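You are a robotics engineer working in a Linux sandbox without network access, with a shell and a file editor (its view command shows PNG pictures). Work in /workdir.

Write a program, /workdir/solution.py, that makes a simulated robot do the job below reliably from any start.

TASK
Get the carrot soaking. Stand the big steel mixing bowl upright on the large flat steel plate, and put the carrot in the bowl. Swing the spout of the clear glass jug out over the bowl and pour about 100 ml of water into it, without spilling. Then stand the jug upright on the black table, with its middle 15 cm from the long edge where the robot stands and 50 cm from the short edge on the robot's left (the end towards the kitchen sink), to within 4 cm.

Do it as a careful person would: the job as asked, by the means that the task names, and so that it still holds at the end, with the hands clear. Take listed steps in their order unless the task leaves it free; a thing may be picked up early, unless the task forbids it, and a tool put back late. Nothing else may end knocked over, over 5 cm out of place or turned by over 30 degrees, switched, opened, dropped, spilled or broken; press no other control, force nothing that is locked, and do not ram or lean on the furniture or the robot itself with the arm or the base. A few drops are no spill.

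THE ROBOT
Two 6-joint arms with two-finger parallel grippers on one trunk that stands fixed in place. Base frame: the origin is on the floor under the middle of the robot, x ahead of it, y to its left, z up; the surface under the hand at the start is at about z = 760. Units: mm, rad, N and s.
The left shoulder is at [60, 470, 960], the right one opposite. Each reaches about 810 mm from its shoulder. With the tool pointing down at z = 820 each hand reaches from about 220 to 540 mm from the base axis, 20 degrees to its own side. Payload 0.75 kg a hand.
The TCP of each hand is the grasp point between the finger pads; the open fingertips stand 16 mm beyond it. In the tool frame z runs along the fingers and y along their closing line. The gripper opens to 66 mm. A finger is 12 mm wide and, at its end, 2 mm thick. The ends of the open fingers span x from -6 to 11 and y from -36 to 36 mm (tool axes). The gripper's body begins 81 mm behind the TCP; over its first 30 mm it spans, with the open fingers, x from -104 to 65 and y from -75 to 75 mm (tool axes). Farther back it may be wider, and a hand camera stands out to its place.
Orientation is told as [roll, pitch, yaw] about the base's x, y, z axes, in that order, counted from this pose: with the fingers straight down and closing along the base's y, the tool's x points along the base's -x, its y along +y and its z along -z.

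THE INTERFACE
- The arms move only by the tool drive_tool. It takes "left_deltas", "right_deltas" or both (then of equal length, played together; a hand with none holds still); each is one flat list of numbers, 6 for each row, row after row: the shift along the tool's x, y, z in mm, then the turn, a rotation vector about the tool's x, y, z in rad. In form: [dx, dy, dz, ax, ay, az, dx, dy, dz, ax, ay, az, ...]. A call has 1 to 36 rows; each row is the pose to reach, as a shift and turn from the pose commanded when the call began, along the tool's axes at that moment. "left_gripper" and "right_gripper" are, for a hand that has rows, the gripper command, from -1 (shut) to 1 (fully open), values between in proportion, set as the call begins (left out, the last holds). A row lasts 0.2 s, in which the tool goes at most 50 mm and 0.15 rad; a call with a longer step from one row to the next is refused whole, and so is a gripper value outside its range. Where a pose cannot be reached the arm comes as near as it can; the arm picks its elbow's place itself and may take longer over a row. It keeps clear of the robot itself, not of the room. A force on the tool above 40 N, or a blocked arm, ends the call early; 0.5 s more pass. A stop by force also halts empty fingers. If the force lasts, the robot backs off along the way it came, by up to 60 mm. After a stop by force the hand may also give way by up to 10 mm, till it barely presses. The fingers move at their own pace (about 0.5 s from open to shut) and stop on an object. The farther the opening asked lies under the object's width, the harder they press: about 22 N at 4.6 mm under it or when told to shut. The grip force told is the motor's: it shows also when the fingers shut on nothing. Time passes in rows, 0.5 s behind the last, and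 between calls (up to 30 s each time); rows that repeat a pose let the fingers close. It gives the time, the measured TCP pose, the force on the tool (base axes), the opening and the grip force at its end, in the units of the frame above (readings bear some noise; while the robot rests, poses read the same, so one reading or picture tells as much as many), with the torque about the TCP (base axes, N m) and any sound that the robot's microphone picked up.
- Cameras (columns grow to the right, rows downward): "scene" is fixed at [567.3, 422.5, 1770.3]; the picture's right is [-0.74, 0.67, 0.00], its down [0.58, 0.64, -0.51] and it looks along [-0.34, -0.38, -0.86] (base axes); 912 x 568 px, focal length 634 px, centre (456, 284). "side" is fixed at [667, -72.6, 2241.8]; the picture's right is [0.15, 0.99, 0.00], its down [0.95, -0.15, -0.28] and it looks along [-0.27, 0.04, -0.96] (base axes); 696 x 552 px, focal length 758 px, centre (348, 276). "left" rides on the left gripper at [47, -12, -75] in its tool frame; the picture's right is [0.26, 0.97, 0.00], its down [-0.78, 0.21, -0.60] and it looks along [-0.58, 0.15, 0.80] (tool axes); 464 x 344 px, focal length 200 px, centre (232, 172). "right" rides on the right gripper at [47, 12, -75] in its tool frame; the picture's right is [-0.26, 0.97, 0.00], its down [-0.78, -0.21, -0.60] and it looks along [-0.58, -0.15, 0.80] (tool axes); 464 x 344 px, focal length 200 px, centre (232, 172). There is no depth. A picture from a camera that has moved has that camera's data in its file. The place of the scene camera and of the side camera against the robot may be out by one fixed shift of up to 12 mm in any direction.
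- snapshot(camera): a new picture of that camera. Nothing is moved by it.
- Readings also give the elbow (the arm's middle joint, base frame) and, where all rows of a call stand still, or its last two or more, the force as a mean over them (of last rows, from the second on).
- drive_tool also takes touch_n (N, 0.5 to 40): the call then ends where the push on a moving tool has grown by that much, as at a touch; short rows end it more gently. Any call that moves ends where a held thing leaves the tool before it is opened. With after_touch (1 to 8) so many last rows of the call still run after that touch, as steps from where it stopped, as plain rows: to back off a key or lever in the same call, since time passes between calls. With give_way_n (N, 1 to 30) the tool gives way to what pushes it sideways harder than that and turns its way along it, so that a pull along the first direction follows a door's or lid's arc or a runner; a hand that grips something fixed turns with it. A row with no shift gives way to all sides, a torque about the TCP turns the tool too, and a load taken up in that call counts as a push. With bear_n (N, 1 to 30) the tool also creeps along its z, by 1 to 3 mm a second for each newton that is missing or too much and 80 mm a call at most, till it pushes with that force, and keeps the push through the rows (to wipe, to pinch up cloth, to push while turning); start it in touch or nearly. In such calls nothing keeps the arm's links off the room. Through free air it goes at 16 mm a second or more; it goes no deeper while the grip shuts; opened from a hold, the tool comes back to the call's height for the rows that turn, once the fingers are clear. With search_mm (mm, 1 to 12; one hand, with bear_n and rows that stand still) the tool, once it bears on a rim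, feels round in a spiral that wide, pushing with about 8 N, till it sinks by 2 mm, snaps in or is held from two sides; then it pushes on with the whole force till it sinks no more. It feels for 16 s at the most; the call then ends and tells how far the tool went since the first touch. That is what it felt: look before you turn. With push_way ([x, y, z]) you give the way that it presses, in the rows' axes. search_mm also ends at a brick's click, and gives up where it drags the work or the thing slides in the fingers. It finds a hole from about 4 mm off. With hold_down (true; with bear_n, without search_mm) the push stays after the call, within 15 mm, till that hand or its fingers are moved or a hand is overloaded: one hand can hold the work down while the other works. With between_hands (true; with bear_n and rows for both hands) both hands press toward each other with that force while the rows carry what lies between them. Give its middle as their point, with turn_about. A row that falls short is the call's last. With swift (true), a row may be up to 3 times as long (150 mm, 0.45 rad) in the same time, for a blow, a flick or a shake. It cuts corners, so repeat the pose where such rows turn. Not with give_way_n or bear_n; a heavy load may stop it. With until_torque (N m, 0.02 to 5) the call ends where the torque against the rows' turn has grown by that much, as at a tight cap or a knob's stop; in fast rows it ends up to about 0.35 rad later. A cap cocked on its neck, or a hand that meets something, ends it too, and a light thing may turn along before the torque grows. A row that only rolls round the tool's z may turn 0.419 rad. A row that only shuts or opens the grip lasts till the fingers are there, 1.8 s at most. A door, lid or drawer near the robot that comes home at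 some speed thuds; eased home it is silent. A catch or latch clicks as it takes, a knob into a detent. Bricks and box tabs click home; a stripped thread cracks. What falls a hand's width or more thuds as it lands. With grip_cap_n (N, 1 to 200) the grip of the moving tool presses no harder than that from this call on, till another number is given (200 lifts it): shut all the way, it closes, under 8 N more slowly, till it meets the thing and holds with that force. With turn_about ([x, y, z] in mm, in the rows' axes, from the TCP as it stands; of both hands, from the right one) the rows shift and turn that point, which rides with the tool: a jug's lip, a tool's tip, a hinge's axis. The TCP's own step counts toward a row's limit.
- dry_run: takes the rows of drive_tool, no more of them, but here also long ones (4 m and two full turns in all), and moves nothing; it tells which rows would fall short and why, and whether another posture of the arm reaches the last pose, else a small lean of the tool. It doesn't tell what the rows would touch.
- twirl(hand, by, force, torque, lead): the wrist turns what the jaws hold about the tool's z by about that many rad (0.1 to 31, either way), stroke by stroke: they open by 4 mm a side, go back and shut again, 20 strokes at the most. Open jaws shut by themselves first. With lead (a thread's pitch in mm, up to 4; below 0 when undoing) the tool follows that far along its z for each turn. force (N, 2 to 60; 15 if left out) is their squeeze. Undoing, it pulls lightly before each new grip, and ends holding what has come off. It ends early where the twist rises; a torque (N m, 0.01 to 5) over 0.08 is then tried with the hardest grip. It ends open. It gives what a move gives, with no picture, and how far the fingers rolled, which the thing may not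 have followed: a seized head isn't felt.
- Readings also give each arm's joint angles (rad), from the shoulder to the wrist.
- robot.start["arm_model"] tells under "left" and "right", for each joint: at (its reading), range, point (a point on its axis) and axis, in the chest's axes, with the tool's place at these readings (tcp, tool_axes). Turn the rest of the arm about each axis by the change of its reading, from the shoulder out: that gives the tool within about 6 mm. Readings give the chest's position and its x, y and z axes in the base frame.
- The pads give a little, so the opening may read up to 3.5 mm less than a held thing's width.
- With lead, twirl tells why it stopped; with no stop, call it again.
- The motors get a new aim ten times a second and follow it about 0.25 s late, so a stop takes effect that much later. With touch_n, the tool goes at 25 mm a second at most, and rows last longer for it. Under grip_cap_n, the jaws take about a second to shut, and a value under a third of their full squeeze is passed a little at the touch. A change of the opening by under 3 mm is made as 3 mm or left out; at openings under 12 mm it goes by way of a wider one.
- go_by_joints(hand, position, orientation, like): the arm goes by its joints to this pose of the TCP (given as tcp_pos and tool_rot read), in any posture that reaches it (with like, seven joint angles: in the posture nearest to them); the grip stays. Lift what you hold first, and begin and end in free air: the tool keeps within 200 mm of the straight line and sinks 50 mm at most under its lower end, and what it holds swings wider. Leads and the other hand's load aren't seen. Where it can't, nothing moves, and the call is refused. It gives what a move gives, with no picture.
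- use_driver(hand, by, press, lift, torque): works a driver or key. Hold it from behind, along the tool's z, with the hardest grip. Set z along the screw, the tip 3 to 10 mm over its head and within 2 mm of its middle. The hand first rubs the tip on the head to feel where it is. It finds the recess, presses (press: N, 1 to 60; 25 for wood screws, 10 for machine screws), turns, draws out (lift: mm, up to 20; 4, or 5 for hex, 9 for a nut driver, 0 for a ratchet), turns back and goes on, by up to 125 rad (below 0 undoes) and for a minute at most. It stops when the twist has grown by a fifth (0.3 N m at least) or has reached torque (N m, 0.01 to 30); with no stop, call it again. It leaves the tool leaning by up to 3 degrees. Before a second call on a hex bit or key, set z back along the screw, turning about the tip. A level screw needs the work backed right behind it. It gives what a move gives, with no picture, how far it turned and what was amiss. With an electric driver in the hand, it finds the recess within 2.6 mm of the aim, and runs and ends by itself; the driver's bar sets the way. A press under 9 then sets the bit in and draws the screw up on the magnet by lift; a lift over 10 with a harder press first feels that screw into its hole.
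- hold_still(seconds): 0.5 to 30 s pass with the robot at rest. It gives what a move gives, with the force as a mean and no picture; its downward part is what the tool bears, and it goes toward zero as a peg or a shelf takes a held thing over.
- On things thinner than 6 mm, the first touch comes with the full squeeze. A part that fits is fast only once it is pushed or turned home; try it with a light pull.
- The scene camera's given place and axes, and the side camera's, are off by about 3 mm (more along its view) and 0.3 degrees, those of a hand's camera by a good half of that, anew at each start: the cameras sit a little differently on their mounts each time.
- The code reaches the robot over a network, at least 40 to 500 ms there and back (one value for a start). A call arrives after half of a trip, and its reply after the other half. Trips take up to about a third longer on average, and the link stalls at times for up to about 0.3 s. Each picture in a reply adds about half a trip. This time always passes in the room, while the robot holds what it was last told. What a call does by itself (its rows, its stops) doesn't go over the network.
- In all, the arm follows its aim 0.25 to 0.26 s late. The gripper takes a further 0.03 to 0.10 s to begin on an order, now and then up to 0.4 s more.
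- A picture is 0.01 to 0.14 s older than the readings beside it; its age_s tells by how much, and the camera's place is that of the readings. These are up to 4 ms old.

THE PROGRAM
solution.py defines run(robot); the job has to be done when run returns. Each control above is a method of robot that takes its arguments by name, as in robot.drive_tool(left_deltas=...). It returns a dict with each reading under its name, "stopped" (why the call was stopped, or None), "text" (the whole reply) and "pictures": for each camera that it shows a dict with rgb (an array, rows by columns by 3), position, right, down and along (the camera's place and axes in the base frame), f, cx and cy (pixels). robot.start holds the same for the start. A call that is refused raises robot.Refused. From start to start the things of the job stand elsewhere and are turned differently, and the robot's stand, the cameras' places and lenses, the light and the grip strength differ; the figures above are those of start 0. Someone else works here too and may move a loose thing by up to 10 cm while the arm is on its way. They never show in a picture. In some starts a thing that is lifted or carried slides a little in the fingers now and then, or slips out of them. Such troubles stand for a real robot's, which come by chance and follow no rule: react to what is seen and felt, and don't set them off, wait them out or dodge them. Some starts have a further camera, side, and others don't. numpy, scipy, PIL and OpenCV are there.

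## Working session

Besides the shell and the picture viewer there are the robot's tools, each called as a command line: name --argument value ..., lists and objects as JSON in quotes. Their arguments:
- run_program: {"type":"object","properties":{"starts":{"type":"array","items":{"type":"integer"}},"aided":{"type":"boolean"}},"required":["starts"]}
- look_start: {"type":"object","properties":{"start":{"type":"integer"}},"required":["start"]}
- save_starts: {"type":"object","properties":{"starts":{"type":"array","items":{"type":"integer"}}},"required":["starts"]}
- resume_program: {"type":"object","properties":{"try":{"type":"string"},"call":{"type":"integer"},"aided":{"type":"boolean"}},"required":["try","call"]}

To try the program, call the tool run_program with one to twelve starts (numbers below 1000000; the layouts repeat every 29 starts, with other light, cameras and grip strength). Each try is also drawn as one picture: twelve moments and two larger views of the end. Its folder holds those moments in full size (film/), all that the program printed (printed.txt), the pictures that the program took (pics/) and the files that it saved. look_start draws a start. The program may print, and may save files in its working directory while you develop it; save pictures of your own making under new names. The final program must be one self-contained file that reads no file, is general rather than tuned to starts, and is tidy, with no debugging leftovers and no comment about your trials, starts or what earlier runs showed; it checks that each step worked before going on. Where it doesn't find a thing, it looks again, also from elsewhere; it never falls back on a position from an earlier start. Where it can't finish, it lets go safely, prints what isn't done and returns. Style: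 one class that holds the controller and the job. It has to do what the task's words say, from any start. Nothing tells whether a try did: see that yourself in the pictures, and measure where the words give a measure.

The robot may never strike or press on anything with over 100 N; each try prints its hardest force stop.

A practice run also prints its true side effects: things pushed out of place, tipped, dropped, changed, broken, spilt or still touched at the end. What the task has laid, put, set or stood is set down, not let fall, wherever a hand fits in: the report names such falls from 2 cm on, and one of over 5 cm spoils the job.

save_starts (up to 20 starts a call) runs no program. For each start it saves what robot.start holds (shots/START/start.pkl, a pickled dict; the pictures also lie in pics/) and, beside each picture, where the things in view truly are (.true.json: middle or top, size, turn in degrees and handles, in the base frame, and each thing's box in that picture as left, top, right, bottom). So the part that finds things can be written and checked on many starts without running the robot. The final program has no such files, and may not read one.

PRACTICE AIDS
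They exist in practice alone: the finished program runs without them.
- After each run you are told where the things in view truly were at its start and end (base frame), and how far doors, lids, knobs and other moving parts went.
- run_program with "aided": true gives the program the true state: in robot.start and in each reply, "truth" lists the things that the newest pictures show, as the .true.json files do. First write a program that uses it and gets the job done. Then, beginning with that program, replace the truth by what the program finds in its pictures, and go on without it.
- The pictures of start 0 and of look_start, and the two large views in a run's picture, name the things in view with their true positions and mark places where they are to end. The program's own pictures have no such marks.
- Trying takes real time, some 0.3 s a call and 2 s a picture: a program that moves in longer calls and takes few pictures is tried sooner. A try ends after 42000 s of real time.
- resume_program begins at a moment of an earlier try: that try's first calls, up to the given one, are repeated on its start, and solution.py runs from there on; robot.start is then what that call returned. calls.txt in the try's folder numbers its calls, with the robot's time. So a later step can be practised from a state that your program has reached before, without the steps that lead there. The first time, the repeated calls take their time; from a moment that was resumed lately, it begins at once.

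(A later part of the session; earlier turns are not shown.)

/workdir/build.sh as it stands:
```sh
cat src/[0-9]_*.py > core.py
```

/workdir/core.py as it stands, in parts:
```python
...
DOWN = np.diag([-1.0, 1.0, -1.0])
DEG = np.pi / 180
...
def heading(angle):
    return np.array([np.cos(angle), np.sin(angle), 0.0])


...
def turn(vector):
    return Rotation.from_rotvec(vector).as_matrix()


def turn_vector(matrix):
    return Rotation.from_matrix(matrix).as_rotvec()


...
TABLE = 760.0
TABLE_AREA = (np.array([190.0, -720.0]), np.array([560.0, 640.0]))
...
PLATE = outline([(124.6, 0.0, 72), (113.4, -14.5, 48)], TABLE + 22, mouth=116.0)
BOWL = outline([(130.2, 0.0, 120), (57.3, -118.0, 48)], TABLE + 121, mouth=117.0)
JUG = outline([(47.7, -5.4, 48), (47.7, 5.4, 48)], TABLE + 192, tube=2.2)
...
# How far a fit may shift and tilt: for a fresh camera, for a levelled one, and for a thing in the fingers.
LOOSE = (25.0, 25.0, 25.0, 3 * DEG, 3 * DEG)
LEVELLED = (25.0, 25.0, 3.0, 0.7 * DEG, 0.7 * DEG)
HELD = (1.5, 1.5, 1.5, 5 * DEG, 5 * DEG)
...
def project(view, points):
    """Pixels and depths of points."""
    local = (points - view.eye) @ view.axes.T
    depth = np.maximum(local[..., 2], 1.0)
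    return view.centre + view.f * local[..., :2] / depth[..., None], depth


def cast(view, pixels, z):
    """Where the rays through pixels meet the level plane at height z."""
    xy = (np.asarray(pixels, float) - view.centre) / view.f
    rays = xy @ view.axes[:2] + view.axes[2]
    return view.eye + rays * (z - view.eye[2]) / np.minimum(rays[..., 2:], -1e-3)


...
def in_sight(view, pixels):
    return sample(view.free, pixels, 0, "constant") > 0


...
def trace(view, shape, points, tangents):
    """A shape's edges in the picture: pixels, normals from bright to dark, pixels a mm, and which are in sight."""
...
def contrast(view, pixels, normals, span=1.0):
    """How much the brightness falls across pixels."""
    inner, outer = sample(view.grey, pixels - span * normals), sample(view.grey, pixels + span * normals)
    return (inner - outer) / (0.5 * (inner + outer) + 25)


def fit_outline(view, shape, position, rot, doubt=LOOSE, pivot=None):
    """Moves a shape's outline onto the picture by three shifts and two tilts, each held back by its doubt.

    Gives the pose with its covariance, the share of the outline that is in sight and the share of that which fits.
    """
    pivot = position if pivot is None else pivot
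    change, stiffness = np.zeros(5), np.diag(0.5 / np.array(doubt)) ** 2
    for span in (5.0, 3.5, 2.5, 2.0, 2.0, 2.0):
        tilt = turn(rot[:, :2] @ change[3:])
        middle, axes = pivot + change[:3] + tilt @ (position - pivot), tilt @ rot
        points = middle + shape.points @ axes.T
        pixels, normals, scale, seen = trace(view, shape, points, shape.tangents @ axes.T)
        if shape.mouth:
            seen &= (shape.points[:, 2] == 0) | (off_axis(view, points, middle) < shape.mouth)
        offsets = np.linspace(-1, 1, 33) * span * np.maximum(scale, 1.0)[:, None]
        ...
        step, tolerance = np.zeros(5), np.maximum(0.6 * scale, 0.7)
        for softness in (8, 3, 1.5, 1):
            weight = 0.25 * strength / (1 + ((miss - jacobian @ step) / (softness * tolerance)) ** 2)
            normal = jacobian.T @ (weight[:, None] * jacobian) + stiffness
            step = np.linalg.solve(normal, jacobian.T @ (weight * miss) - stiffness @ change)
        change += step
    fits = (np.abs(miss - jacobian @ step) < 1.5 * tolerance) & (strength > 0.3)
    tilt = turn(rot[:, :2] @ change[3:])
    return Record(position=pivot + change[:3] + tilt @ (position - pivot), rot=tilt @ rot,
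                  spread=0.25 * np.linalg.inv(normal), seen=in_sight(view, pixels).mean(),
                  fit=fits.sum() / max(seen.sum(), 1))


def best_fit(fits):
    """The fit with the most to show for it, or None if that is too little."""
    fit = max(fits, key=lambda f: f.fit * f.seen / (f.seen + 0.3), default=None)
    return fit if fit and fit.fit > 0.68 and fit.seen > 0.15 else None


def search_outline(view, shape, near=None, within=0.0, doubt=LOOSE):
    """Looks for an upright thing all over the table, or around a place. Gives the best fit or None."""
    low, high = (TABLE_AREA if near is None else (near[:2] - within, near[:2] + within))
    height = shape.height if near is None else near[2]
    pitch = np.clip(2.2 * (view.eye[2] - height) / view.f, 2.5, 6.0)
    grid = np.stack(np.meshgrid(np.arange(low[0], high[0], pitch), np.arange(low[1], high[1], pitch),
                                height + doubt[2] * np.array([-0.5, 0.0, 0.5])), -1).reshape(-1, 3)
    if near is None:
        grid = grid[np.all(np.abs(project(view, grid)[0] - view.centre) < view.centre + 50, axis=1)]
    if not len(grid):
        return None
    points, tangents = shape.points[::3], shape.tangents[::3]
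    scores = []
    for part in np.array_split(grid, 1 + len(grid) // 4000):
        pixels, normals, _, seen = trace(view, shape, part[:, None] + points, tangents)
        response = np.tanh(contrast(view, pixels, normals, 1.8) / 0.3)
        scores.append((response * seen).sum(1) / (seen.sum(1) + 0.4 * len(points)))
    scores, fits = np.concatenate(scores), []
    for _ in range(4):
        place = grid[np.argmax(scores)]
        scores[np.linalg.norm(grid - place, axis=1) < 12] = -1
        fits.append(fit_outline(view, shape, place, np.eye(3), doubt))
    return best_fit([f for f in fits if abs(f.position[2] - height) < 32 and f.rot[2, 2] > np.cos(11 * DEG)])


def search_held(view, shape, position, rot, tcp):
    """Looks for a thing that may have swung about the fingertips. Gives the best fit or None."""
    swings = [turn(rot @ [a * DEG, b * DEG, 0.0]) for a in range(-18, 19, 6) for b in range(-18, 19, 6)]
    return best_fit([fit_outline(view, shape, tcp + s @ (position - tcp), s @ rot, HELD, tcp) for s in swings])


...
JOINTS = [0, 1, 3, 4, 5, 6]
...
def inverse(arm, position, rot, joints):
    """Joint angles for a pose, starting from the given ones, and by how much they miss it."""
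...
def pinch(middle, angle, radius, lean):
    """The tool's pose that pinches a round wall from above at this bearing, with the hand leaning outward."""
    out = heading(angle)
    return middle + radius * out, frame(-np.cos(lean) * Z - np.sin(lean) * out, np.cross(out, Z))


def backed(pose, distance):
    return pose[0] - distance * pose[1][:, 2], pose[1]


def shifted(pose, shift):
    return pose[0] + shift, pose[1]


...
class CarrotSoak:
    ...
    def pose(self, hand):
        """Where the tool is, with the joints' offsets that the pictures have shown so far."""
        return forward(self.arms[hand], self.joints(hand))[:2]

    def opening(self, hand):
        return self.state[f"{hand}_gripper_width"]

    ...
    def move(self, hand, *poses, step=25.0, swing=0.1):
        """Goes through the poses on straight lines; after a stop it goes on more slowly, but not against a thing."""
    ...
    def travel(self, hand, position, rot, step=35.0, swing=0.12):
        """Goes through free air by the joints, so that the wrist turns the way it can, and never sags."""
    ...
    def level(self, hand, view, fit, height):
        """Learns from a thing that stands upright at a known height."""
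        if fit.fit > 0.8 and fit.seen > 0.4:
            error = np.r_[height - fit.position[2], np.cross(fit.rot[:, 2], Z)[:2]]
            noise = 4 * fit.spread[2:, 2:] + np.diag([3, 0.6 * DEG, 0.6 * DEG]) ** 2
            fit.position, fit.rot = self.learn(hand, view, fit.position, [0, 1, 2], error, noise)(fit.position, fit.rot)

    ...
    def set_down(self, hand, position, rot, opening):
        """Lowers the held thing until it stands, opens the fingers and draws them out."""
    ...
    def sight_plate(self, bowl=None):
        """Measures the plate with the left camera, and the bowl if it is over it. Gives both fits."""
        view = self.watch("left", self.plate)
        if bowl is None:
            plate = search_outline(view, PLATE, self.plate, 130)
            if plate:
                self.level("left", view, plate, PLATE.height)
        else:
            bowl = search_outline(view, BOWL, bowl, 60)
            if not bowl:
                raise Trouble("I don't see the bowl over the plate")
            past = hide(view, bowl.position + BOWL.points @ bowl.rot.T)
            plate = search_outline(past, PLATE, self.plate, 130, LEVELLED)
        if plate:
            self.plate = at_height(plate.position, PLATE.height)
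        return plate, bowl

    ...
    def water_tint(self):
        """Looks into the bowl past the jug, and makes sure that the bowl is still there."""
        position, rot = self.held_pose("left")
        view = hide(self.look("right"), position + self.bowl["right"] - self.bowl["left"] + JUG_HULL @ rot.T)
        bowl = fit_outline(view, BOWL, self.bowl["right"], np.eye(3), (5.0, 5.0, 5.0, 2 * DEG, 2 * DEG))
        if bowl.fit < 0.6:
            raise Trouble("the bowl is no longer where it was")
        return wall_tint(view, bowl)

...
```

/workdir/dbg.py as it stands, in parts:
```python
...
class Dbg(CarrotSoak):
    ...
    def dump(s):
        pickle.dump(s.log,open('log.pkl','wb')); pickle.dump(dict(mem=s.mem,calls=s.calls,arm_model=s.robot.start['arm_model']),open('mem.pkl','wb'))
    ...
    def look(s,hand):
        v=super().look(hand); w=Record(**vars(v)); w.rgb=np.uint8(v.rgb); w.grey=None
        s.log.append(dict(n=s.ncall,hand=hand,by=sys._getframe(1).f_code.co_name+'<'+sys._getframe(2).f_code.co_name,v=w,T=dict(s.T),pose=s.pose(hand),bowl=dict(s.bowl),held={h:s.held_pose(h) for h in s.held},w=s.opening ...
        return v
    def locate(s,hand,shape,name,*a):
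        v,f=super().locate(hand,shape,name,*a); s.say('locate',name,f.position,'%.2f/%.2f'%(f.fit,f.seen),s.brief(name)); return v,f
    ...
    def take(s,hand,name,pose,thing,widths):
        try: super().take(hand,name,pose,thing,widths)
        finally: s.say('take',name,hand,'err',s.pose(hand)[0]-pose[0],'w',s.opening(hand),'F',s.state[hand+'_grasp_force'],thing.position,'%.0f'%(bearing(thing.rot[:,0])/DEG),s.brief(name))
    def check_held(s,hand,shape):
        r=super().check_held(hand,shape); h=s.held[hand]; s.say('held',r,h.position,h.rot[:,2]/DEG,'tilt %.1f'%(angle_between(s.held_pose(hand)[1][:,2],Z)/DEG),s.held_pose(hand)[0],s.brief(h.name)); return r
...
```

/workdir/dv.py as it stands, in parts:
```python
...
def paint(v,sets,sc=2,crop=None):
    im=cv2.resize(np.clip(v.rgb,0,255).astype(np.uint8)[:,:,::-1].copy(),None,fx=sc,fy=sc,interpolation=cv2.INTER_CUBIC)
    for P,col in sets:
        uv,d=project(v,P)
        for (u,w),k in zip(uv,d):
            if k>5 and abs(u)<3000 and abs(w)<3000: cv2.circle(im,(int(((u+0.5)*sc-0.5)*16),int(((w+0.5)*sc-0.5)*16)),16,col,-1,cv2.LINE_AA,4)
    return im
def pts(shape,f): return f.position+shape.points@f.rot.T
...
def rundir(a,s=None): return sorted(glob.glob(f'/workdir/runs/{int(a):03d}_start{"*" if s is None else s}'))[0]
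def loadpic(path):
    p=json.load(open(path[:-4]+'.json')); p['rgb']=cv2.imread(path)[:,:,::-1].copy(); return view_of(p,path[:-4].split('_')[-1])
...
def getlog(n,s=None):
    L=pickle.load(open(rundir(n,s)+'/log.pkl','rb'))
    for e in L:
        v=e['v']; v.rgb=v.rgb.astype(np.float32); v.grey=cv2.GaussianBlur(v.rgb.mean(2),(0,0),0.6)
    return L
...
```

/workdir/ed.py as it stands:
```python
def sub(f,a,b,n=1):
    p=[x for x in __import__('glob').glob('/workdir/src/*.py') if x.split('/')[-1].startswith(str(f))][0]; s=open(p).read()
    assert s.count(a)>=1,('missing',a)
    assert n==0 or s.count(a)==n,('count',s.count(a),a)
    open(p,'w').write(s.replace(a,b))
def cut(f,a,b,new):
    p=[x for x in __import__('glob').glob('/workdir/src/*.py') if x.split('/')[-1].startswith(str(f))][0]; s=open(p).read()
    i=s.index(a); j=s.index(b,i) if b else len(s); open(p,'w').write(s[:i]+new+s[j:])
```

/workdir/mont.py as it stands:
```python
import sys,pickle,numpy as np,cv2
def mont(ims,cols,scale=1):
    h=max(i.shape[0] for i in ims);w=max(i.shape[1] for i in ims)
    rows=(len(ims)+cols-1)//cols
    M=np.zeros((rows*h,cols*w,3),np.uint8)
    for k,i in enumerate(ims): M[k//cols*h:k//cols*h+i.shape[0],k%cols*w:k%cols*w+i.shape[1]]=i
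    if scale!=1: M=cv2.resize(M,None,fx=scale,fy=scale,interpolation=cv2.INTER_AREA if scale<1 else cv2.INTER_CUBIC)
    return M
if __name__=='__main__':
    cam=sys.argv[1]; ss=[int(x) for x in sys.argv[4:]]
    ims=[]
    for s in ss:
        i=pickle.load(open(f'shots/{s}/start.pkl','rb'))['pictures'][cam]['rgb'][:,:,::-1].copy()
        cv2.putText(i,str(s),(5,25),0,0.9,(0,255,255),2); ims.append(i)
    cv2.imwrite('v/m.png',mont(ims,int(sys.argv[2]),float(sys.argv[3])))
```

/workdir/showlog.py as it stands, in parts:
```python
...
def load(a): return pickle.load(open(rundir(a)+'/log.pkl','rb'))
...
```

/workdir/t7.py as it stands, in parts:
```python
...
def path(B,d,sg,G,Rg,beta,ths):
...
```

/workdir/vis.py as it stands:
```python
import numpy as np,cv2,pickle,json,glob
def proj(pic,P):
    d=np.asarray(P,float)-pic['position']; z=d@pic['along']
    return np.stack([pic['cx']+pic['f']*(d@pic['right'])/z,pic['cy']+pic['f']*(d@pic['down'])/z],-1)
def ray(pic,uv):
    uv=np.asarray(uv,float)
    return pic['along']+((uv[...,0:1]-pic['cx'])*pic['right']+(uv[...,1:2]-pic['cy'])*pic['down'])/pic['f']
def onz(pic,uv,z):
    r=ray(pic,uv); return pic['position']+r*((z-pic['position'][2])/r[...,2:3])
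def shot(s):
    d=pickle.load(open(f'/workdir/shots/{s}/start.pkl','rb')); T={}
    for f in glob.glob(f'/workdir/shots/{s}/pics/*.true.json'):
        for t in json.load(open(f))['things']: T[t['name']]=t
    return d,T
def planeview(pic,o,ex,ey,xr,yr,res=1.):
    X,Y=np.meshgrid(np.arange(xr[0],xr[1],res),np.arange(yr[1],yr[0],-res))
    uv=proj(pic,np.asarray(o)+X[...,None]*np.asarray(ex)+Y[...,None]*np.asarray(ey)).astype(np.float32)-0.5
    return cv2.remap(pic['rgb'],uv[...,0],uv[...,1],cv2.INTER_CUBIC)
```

View /workdir/v/m.png

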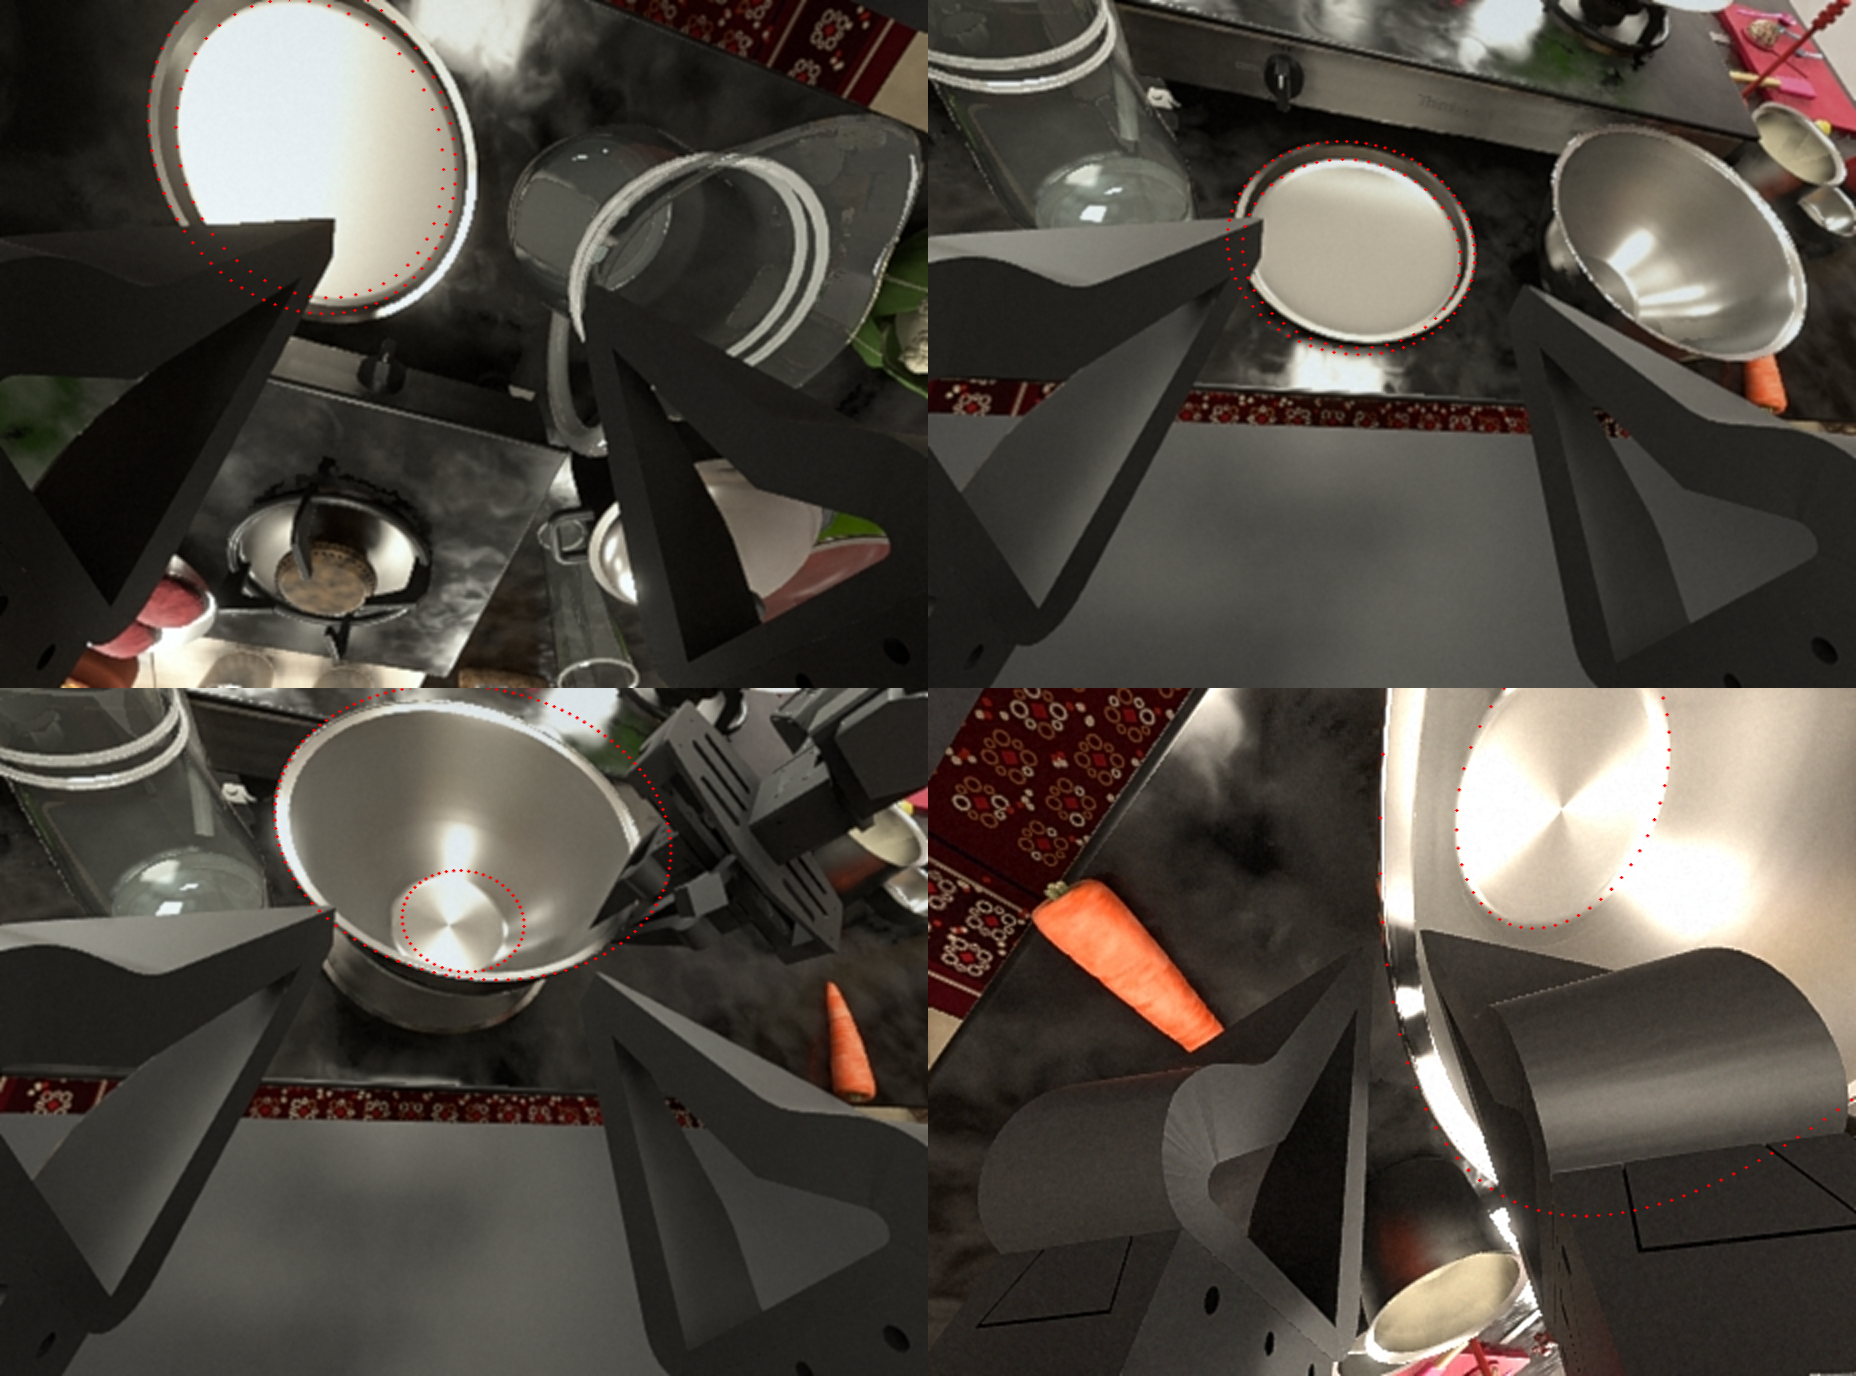

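```bash
cd /workdir; cat > a18.py <<'E'
from dv import *
import core,sys
run,st=20,18
L=getlog(run,st); M=pickle.load(open(rundir(run,st)+'/mem.pkl','rb'))
np.set_printoptions(precision=1)
for n in (1,3,5,7,9,70):
    m=M['mem'][n]; print(n,'offsets deg',(m['read_arms']['left'].at-m['arms']['left'].at)/DEG,'R',(m['read_arms']['right'].at-m['arms']['right'].at)/DEG, np.array(M['calls'][n-1][3]['left_joint angles'])[JOINTS]/DEG)
for k in (0,2,3,13):
    e=L[k]; raw=loadpic(rundir(run,st)+f"/pics/{e['n']:03d}_left.png")
    print(k,'eye raw',raw.eye,'fixed',e['v'].eye,'rot',turn_vector(e['v'].axes.T@raw.axes)/DEG,raw.f)
    for nm,v in(('raw',raw),('fix',e['v'])):
        for shape,name in((PLATE,'large steel plate'),(BOWL,'steel mixing bowl'),(JUG,'glass jug')):
            t=e['T'][name]; p=np.array(t['centre']); p[2]={'l':782,'s':t['centre'][2]+59,'g':952}[name[0]]
            if name[0]=='g': p=p+26.4*heading(t['yaw']*DEG)
            F=[fit_outline(v,shape,p+np.array([a,b,c]),np.eye(3),(50,50,50,6*DEG,6*DEG)) for a in(-40,-20,0,20) for b in(-20,0,20,40) for c in(-40,-20,0,20)]
            f=max(F,key=lambda f:f.fit*f.seen/(f.seen+.3))
            print('   ',nm,name,f.position-p,'%.2f/%.2f'%(f.fit,f.seen),f.rot[:2,2]/DEG)
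E
python a18.py
```

```text
1 offsets deg [0. 0. 0. 0. 0. 0.] R [0. 0. 0. 0. 0. 0.] [41.  21.8 64.3 14.5 97.9 42.7]
3 offsets deg [0. 0. 0. 0. 0. 0.] R [0. 0. 0. 0. 0. 0.] [ 17.    4.4  86.6  10.6 100.6  18.7]
5 offsets deg [0. 0. 0. 0. 0. 0.] R [0. 0. 0. 0. 0. 0.] [47.7 22.9 63.7 16.7 80.8 46.1]
7 offsets deg [ 0.7 -2.4  5.6 -2.1 -2.8 -0.1] R [0. 0. 0. 0. 0. 0.] [ 98.6  11.4  97.7 -55.4  82.  -75.1]
9 offsets deg [ 0.7 -2.4  5.6 -2.1 -2.8 -0.1] R [0. 0. 0. 0. 0. 0.] [ 98.6  11.2  97.8 -55.7  82.  -75.2]
70 offsets deg [ 0.7 -2.4  5.6 -2.1 -2.8 -0.1] R [-1.7 -0.4  1.4  2.9 -0.   0.1] [ 98.2  11.2  98.8 -55.9  81.5 -75.4]
0 eye raw [ 338.6  135.1 1128.7] fixed [ 338.6  135.1 1128.7] rot [ 0.  0. -0.] 199.7
    raw large steel plate [-18.5 -25.2   6.7] 0.65/0.74 [ 0.1 -3.2]
    raw steel mixing bowl [-36.1  -5.4   3.5] 0.40/0.16 [ 0.3 -0. ]
    raw glass jug [-4.1 -9.9  4.3] 0.98/0.70 [2.3 5.5]
    fix large steel plate [-18.5 -25.2   6.9] 0.65/0.74 [ 0.2 -3.3]
    fix steel mixing bowl [-36.1  -5.4   3.5] 0.40/0.16 [ 0.3 -0. ]
    fix glass jug [-4.1 -9.9  4.3] 0.98/0.70 [2.3 5.5]Traceback (most recent call last):
  File "/workdir/a18.py", line 9, in <module>
    e=L[k]; raw=loadpic(rundir(run,st)+f"/pics/{e['n']:03d}_left.png")
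                ~~~~~~~^^^^^^^^^^^^^^^^^^^^^^^^^^^^^^^^^^^^^^^^^^^^^^^
  File "/workdir/dv.py", line 19, in loadpic
    p=json.load(open(path[:-4]+'.json')); p['rgb']=cv2.imread(path)[:,:,::-1].copy(); return view_of(p,path[:-4].split('_')[-1])
                ~~~~^^^^^^^^^^^^^^^^^^^
FileNotFoundError: [Errno 2] No such file or directory: '/workdir/runs/020_start18/pics/006_left.json'
```

```bash
cd /workdir; ls runs/020_start18/pics | tr '\n' ' '; cat >> dv.py <<'E'
def getmem(run,st): return pickle.load(open(rundir(run,st)+'/mem.pkl','rb'))
def rawview(e,M):
    r=M['calls'][e['n']-2][3]; h=e['hand']
    p=np.array(r[h+'_tcp_pos']); R=Rotation.from_euler('xyz',r[h+'_tool_rot']).as_matrix()@DOWN
    m=M['mem'].get(e['n']-1); q=inverse(m['read_arms'][h],p,R,np.array(r[h+'_joint angles'])[JOINTS])[0]
    tp,tR=e['pose']; fix=R@tR.T
    v=Record(**vars(e['v'])); v.eye=p+fix@(v.eye-tp); v.axes=v.axes@fix.T; return v
E
sed -i 's/raw=loadpic(.*$/raw=rawview(e,M)/' a18.py; python a18.py | tail -28
```

```text
000_left.json 000_left.png 000_right.json 000_right.png 000_scene.json 000_scene.png 000_side.json 000_side.png 002_left.json 002_left.png 004_left.json 004_left.png 007_left.json 007_left.png 010_left.json 010_left.png 012_right.json 012_right.png 015_right.json 015_right.png 033_right.json 033_right.png 035_right.json 035_right.png 053_right.json 053_right.png 056_right.json 056_right.png 074_right.json 074_right.png 076_right.json 076_right.png 085_right.json 085_right.png 091_left.json 091_left.png 108_right.json 108_right.png 110_right.json 110_right.png 119_right.json 119_right.png 124_left.json 124_left.png 140_right.json 140_right.png 142_right.json 142_right.png 0 eye raw [ 338.6  135.1 1128.7] fixed [ 338.6  135.1 1128.7] rot [ 0.  0. -0.] 199.7
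    raw large steel plate [-18.5 -25.2   6.7] 0.65/0.74 [ 0.1 -3.2]
    raw steel mixing bowl [-36.1  -5.4   3.5] 0.40/0.16 [ 0.3 -0. ]
    raw glass jug [-4.1 -9.9  4.3] 0.98/0.70 [2.3 5.5]
    fix large steel plate [-18.5 -25.2   6.9] 0.65/0.74 [ 0.2 -3.3]
    fix steel mixing bowl [-36.1  -5.4   3.5] 0.40/0.16 [ 0.3 -0. ]
    fix glass jug [-4.1 -9.9  4.3] 0.98/0.70 [2.3 5.5]
2 eye raw [ 322.5   66.2 1122.9] fixed [ 322.5   66.2 1122.9] rot [-0. -0.  0.] 199.7
    raw large steel plate [-15.2 -21.7  12.4] 0.95/0.83 [1.8 3.4]
    raw steel mixing bowl [-13.3 -12.3  36.7] 0.88/0.45 [2.4 4.8]
    raw glass jug [ -5.4 -19.8  22.3] 1.00/0.14 [1.4 0.3]
    fix large steel plate [-15.2 -21.7  12.4] 0.95/0.83 [1.8 3.4]
    fix steel mixing bowl [-13.3 -12.3  36.7] 0.88/0.45 [2.4 4.8]
    fix glass jug [ -5.4 -19.8  22.3] 1.00/0.14 [1.4 0.3]
3 eye raw [ 129.7   72.  1112.7] fixed [ 128.    82.8 1105. ] rot [ 1.5 -1.4 -3.7] 199.7
    raw large steel plate [-27.9  26.9 -26.5] 0.82/0.88 [ 5.3 -1.7]
    raw steel mixing bowl [ -9.   22.9 -35.9] 0.85/0.90 [ 5.2 -1.5]
    raw glass jug [-40.7  -4.7  21. ] 0.98/0.29 [ -2.  -10.3]
    fix large steel plate [-22.5  31.5 -28.5] 0.88/0.88 [ 4.1 -3.4]
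    fix steel mixing bowl [-25.   27.7 -45.2] 0.84/0.90 [ 3.4 -3.5]
    fix glass jug [-19.9   2.7  12.8] 0.96/0.30 [-3.1 -9.2]
13 eye raw [ 132.6   73.  1108. ] fixed [ 130.7   84.  1100.2] rot [ 1.5 -1.3 -3.7] 199.7
    raw large steel plate [-36.1  17.5  74.2] 0.35/0.96 [17.3 -4.2]
    raw steel mixing bowl [-12.7  21.4 -26. ] 0.81/0.96 [ 4.5 -1.2]
    raw glass jug [-26.2   8.8   1.2] 0.92/0.34 [ 3.9 -6.6]
    fix large steel plate [-35.8  16.6  72.2] 0.34/0.96 [16.2 -3.9]
    fix steel mixing bowl [-11.3  23.4 -30.5] 0.78/0.97 [ 2.8 -2.8]
    fix glass jug [-15.7   5.5   9.4] 0.93/0.39 [-4.4 -8.7]
```

```bash
cd /workdir; cat > a19.py <<'E'
from dv import *
L=getlog(20,18); ims=[]
rng=np.random.default_rng(0)
for k in (0,2,3):
    v=L[k]['v']; p=np.array([393,24,782.]); F=[]
    for i in range(300):
        R=turn(np.r_[rng.normal(0,3*DEG,2),0]); q=v.eye+R@(p+rng.normal(0,[8,8,5])-v.eye)
        F.append(fit_outline(v,PLATE,q,R,(30,30,8,4*DEG,4*DEG),v.eye))
    F.sort(key=lambda f:-f.fit)
    for f in F[:40:5]: print(k,f.position-p,'%.2f/%.2f'%(f.fit,f.seen),f.rot[:2,2]/DEG)
    im=paint(v,[(pts(PLATE,F[0]),(0,0,255))],4); c=(project(v,F[0].position)[0]*4).astype(int); im=cv2.copyMakeBorder(im,400,400,400,400,0); ims.append(im[c[1]+20:c[1]+780,c[0]+20:c[0]+780])
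cv2.imwrite('v/m.png',mont(ims,3))
E
python a19.py
```

```text
0 [-17.4 -24.6  19. ] 0.93/0.67 [3.1 5.6]
0 [-17.7 -24.7  18.9] 0.90/0.67 [2.7 5.6]
0 [-17.3 -24.4  15.3] 0.79/0.68 [3.6 7.6]
0 [-18.2 -25.1   5.8] 0.64/0.74 [ 0.6 -2.7]
0 [-17.6 -25.1   3.1] 0.62/0.75 [-0.7 -1.1]
0 [-17.6 -25.2   2.9] 0.61/0.75 [-0.1 -1.3]
0 [-17.6 -25.1   2.3] 0.59/0.76 [-1.2 -0.7]
0 [ -7.  -16.9   4.7] 0.47/0.78 [9.7 2.8]
2 [-15.5 -21.3  11.7] 0.95/0.83 [1.3 4.1]
2 [-15.6 -21.2  11.5] 0.95/0.83 [1.1 4.3]
2 [-15.4 -21.3  11.8] 0.95/0.83 [1.4 4. ]
2 [-15.5 -21.8  12.2] 0.94/0.83 [1.3 3.3]
2 [ -2.  -21.3   9.2] 0.70/0.90 [10.6  5. ]
2 [  1.1 -17.6   3.7] 0.67/0.94 [10.8  8.7]
2 [-16.2 -21.1  -6.6] 0.61/0.88 [-2.3 -5.6]
2 [-13.  -20.    4.4] 0.57/0.85 [14.2  7.3]
3 [-23.1  31.8 -27.6] 0.88/0.88 [ 4.4 -3.4]
3 [-28.9  35.2  -7.4] 0.62/0.89 [ 3.2 -8.8]
3 [-27.2  27.3  -7.8] 0.55/0.88 [1.4 3.4]
3 [-31.1  27.9  -6.4] 0.53/0.88 [5.2 1.9]
3 [-30.8  27.9  -6.7] 0.52/0.88 [5.1 1.9]
3 [-27.8  27.4 -10.1] 0.51/0.88 [2.8 2.3]
3 [-26.3  23.3 -23.7] 0.50/0.88 [6.6 6.2]
3 [-28.5  27.6  -9.2] 0.49/0.88 [3.5 2.4]
```

View /workdir/v/m.png

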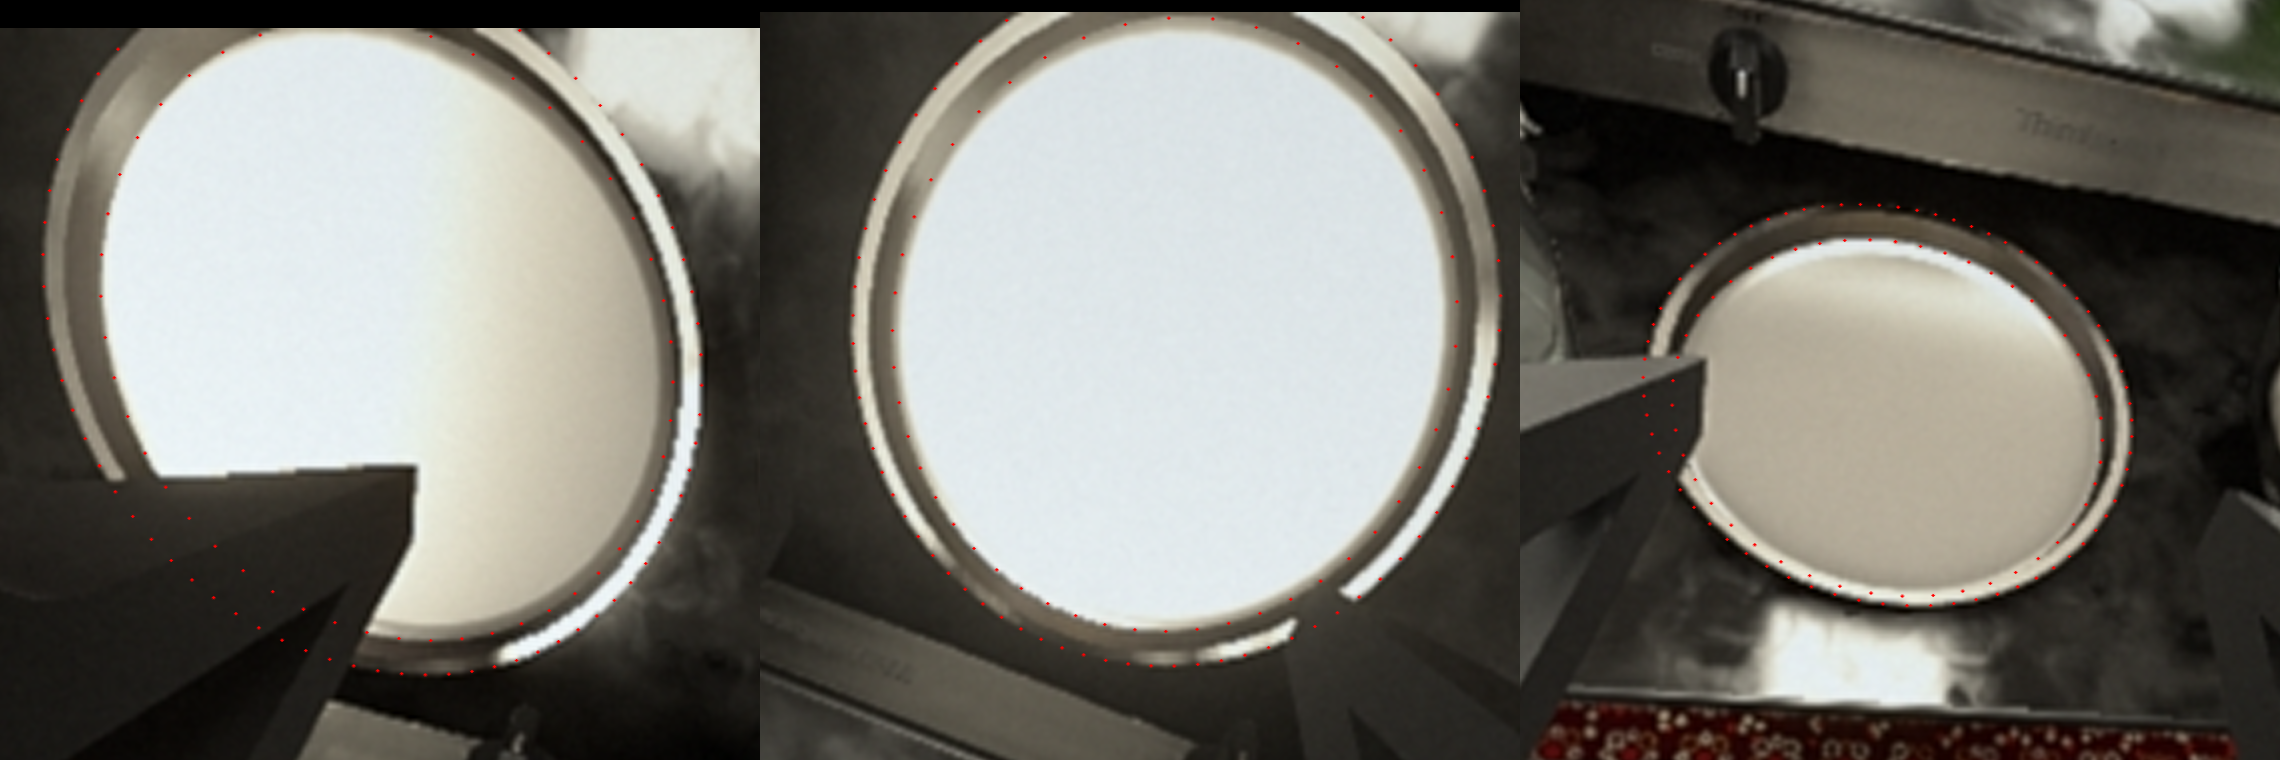

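```bash
cd /workdir; python - <<'E'
from ed import *
sub('3','''LOOSE = (25.0, 25.0, 25.0, 3 * DEG, 3 * DEG)
LEVELLED = (25.0, 25.0, 3.0, 0.7 * DEG, 0.7 * DEG)''','''LOOSE = (40.0, 40.0, 10.0, 4 * DEG, 4 * DEG)
LEVELLED = (40.0, 40.0, 3.0, 0.7 * DEG, 0.7 * DEG)''')
sub('3','''    Gives the pose with its covariance, the share of the outline that is in sight and the share of that which fits.
    """
    pivot = position if pivot is None else pivot
''','''    The tilts are about the camera unless a pivot is given. Gives the pose, the covariance of its height and tilts,
    the share of the outline that is in sight and the share of that which fits.
    """
    pivot = view.eye if pivot is None else pivot
''')
sub('3','''    return Record(position=pivot + change[:3] + tilt @ (position - pivot), rot=tilt @ rot,
                  spread=0.25 * np.linalg.inv(normal), seen=in_sight(view, pixels).mean(),
                  fit=fits.sum() / max(seen.sum(), 1))
''','''    lever = np.eye(5)[2:]
    lever[0, 3:] = np.cross(rot[:, :2].T, position - pivot)[:, 2]
    return Record(position=pivot + change[:3] + tilt @ (position - pivot), rot=tilt @ rot,
                  spread=0.25 * lever @ np.linalg.solve(normal, lever.T), seen=in_sight(view, pixels).mean(),
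                  fit=fits.sum() / max(seen.sum(), 1))
''')
cut('3','def search_outline(','def search_held','''def edge_scores(view, shape, places, rot, span):
    """How well the shape's outline lies on edges of the picture at each of these places."""
    points, tangents, scores = shape.points[::3] @ rot.T, shape.tangents[::3] @ rot.T, []
    for part in np.array_split(places, 1 + len(places) // 4000):
        pixels, normals, _, seen = trace(view, shape, part[:, None] + points, tangents)
        response = np.tanh(contrast(view, pixels, normals, span) / 0.3)
        scores.append((response * seen).sum(1) / (seen.sum(1) + 0.4 * len(points)))
    return np.concatenate(scores)


def fits_around(view, shape, place, height, doubt):
    """Fits a shape that shows about at this place, from the tilts of the camera that suit it best."""
    steps = np.linspace(-1, 1, 5)
    pixels = project(view, place)[0] + np.stack(np.meshgrid(steps, steps), -1).reshape(-1, 2) * 3.5
    rays, guesses = cast(view, pixels, height) - view.eye, []
    for a, b in np.stack(np.meshgrid(steps, steps), -1).reshape(-1, 2) * 1.5 * doubt[3]:
        rot = turn([a, b, 0.0])
        drops = height - view.eye[2] + np.array([-1.0, 0.0, 1.0]) * doubt[2]
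        places = view.eye + (rays / (rays @ rot[:, 2:]) * drops[:, None, None]).reshape(-1, 3)
        scores = edge_scores(view, shape, places, rot, 1.3)
        guesses.append((scores.max(), places[np.argmax(scores)], rot))
    return [fit_outline(view, shape, *guess[1:], doubt) for guess in sorted(guesses, key=lambda g: -g[0])[:4]]


def search_outline(view, shape, near=None, within=0.0, doubt=LOOSE):
    """Looks for an upright thing all over the table, or around a place. Gives the best fit or None."""
    low, high = (TABLE_AREA if near is None else (near[:2] - within, near[:2] + within))
    height = shape.height if near is None else near[2]
    pitch = np.clip(2.2 * (view.eye[2] - height) / view.f, 2.5, 6.0)
    grid = np.stack(np.meshgrid(np.arange(low[0], high[0], pitch), np.arange(low[1], high[1], pitch),
                                height + doubt[2] * np.array([-2.0, 0.0, 2.0])), -1).reshape(-1, 3)
    if near is None:
        grid = grid[np.all(np.abs(project(view, grid)[0] - view.centre) < view.centre + 50, axis=1)]
    if not len(grid):
        return None
    scores, fits = edge_scores(view, shape, grid, np.eye(3), 1.8), []
    for _ in range(4):
        place = grid[np.argmax(scores)]
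        scores[np.linalg.norm(grid - place, axis=1) < 15] = -1
        fits += fits_around(view, shape, place, height, doubt)
    return best_fit([f for f in fits if abs(f.position[2] - height) < 60 and f.rot[2, 2] > np.cos(12 * DEG)])


''')
sub('5','noise = 4 * fit.spread[2:, 2:] +','noise = 4 * fit.spread +')
sub('6','(5.0, 5.0, 5.0, 2 * DEG, 2 * DEG))','LEVELLED)')
E
sh build.sh; cat > a20.py <<'E'
from dv import *
import sys
for run,st in ((20,18),(18,0)):
  for k,e in enumerate(getlog(run,st)[:22]):
    by=e['by']; v=e['v']; t0=time.time()
    if by.startswith('locate<'): sh=(BOWL if e['hand']=='right' else PLATE if k<5 else JUG); f=search_outline(v,sh)
    elif 'sight_plate' in by and not e['held'] and k<5: f=search_outline(v,PLATE,np.array([376,40,782.]),130)
    elif 'sight_plate' in by: f=search_outline(v,BOWL,e['held']['right'][0] if e['held'] else e['bowl']['left'],60)
    elif 'take_bowl' in by[:10]: f=search_outline(v,BOWL,e['bowl']['right'],20)
    elif 'sight_bowl' in by: f=search_outline(v,BOWL,np.array([360,60,885.]),130)
    else: continue
    print(run,k,by,'%.1fs'%(time.time()-t0),f and (f.position,'%.2f/%.2f'%(f.fit,f.seen),f.rot[:2,2]/DEG,np.sqrt(np.diag(f.spread))/[1,DEG,DEG]))
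E
python a20.py
cat > solution.py <<'E'
import sys; sys.path.insert(0,'/workdir')
from dbg import *
def run(robot):
    c=Dbg(robot)
    try:
        for depth,lean,rad in ((8,20,128),(13,20,129),(26,16,125),(32,16,124),(26,12,124),(26,20,127)):
            bowl=c.locate('right',BOWL,'bowl',c.bowl.get('right',np.array([350.,-200,TABLE])),1190)[1]; c.bowl['right']=bowl.position
            gp=lambda: backed(pinch(bowl.position-Z,-120*DEG,rad,lean*DEG),-depth)
            c.travel('right',*backed(gp(),52+depth)); v=c.look('right'); bowl=search_outline(v,BOWL,bowl.position,20); c.level('right',v,bowl,BOWL.height)
            print('TRY',depth,lean,rad)
            c.move('right',backed(gp(),45)); c.take('right','bowl',gp(),bowl,(1,25))
            c.move('right',shifted(c.pose('right'),45*Z),step=8.); c.check_held('right',BOWL)
            p=c.pose('right'); c.move('right',shifted(p,60*Y),p,step=15.); c.check_held('right',BOWL); print('w',c.opening('right'))
            c.set_down('right',*c.held['right'].home,66)
    except Exception: traceback.print_exc(file=sys.stdout)
    c.dump()
E
```

```text
20 0 locate<locate 0.8s (array([375.5,  -0.6, 801.2]), '0.93/0.67', array([3.1, 5.5]), array([1. , 0.8, 0.9]))
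20 1 locate<locate 0.7s None
20 2 locate<locate 0.9s (array([376.8,   2.7, 793.3]), '0.96/0.83', array([0.3, 4.3]), array([0.7, 1.1, 1.2]))
20 3 watch<sight_plate 0.3s (array([369.5,  56.3, 754.6]), '0.89/0.88', array([ 4.4, -2.8]), array([1.4, 0.5, 0.5]))
20 4 locate<locate 1.4s (array([ 371.5, -257. ,  882.2]), '0.90/0.92', array([-2.3,  1.7]), array([0.5, 0.5, 0.4]))
20 5 take_bowl<stand_bowl 0.2s (array([ 360.8, -257.4,  886. ]), '0.87/0.45', array([-0.5,  0.9]), array([0.6, 0.2, 0.2]))
20 6 locate<locate 1.3s (array([ 363. , -254.8,  879.8]), '0.90/0.77', array([-0.3,  0.3]), array([0.5, 0.5, 0.4]))
20 7 take_bowl<stand_bowl 0.2s (array([ 358.3, -260.8,  883.1]), '0.91/0.44', array([-0.2,  0.4]), array([0.6, 0.2, 0.2]))
20 8 locate<locate 1.3s (array([ 364.4, -252. ,  879.8]), '0.92/0.79', array([-0.1,  0.1]), array([0.4, 0.5, 0.4]))
20 9 take_bowl<stand_bowl 0.2s (array([ 360.2, -258.4,  883.1]), '0.88/0.46', array([0. , 0.3]), array([0.6, 0.2, 0.2]))
20 10 locate<locate 1.3s (array([ 360.4, -250.7,  879.9]), '0.88/0.77', array([-0.1,  0.2]), array([0.5, 0.5, 0.5]))
20 11 take_bowl<stand_bowl 0.2s (array([ 356.8, -257.3,  882.6]), '0.90/0.46', array([-0.1,  0.3]), array([0.6, 0.2, 0.2]))
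20 13 watch<sight_plate 0.3s (array([363.7,  39.8, 888.5]), '0.81/0.97', array([ 3.1, -3.1]), array([0.5, 0.2, 0.2]))
20 14 locate<locate 1.3s (array([ 358.4, -240.7,  879.9]), '0.88/0.76', array([-0.2, -0.1]), array([0.5, 0.5, 0.4]))
20 15 take_bowl<stand_bowl 0.2s (array([ 355.1, -247.1,  882. ]), '0.90/0.47', array([-0. ,  0.1]), array([0.5, 0.2, 0.2]))
20 17 watch<sight_plate 0.3s (array([366.5,  40.6, 887.4]), '0.81/0.98', array([ 3.2, -2.9]), array([0.5, 0.2, 0.2]))
20 18 locate<locate 1.3s (array([ 359.7, -234. ,  880.6]), '0.88/0.77', array([-0.2, -0.5]), array([0.5, 0.5, 0.4]))
20 19 take_bowl<stand_bowl 0.2s (array([ 356.7, -240. ,  882.1]), '0.92/0.45', array([0.1, 0.2]), array([0.6, 0.2, 0.2]))
18 0 locate<locate 0.9s (array([373.3,  59.3, 789.1]), '0.95/0.89', array([-1.4, -0.2]), array([1.1, 0.9, 1.1]))
18 1 watch<sight_plate 0.3s (array([352.8,  63.3, 778. ]), '0.97/0.97', array([0.7, 0.5]), array([1. , 0.4, 0.4]))
18 2 locate<locate 1.4s (array([ 370.8, -191.6,  880.4]), '0.83/0.81', array([-1.9,  1. ]), array([0.5, 0.5, 0.4]))
18 3 take_bowl<stand_bowl 0.2s (array([ 368.5, -197.5,  888.3]), '0.86/0.46', array([ 0.1, -0.5]), array([0.6, 0.2, 0.2]))
18 5 watch<sight_plate 0.3s (array([339. ,  52.5, 921.7]), '0.86/0.88', array([-1.6,  2.5]), array([0.4, 0.2, 0.2]))
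18 6 watch<sight_plate 0.3s (array([357. ,  66.3, 886.9]), '0.96/0.96', array([0.7, 0.5]), array([0.4, 0.2, 0.2]))
18 9 watch<sight_bowl 0.7s (array([356.6,  66.2, 886.9]), '0.95/0.96', array([0.7, 0.4]), array([0.4, 0.2, 0.2]))
18 10 watch<sight_bowl 0.6s (array([356.7,  65.5, 886.4]), '0.89/0.96', array([0.5, 0.2]), array([0.4, 0.2, 0.2]))
18 14 watch<sight_bowl 0.6s (array([360. ,  80.8, 876.5]), '0.84/0.94', array([ 0.4, -1.2]), array([0.4, 0.2, 0.2]))
18 15 locate<locate 1.8s (array([361.3, 284.5, 949.7]), '0.91/1.00', array([-4.4,  0.7]), array([0.8, 1.8, 1.9]))
18 19 watch<sight_bowl 0.7s (array([363.3,  78.2, 882.5]), '0.83/0.93', array([ 0. , -0.6]), array([0.4, 0.2, 0.2]))
```

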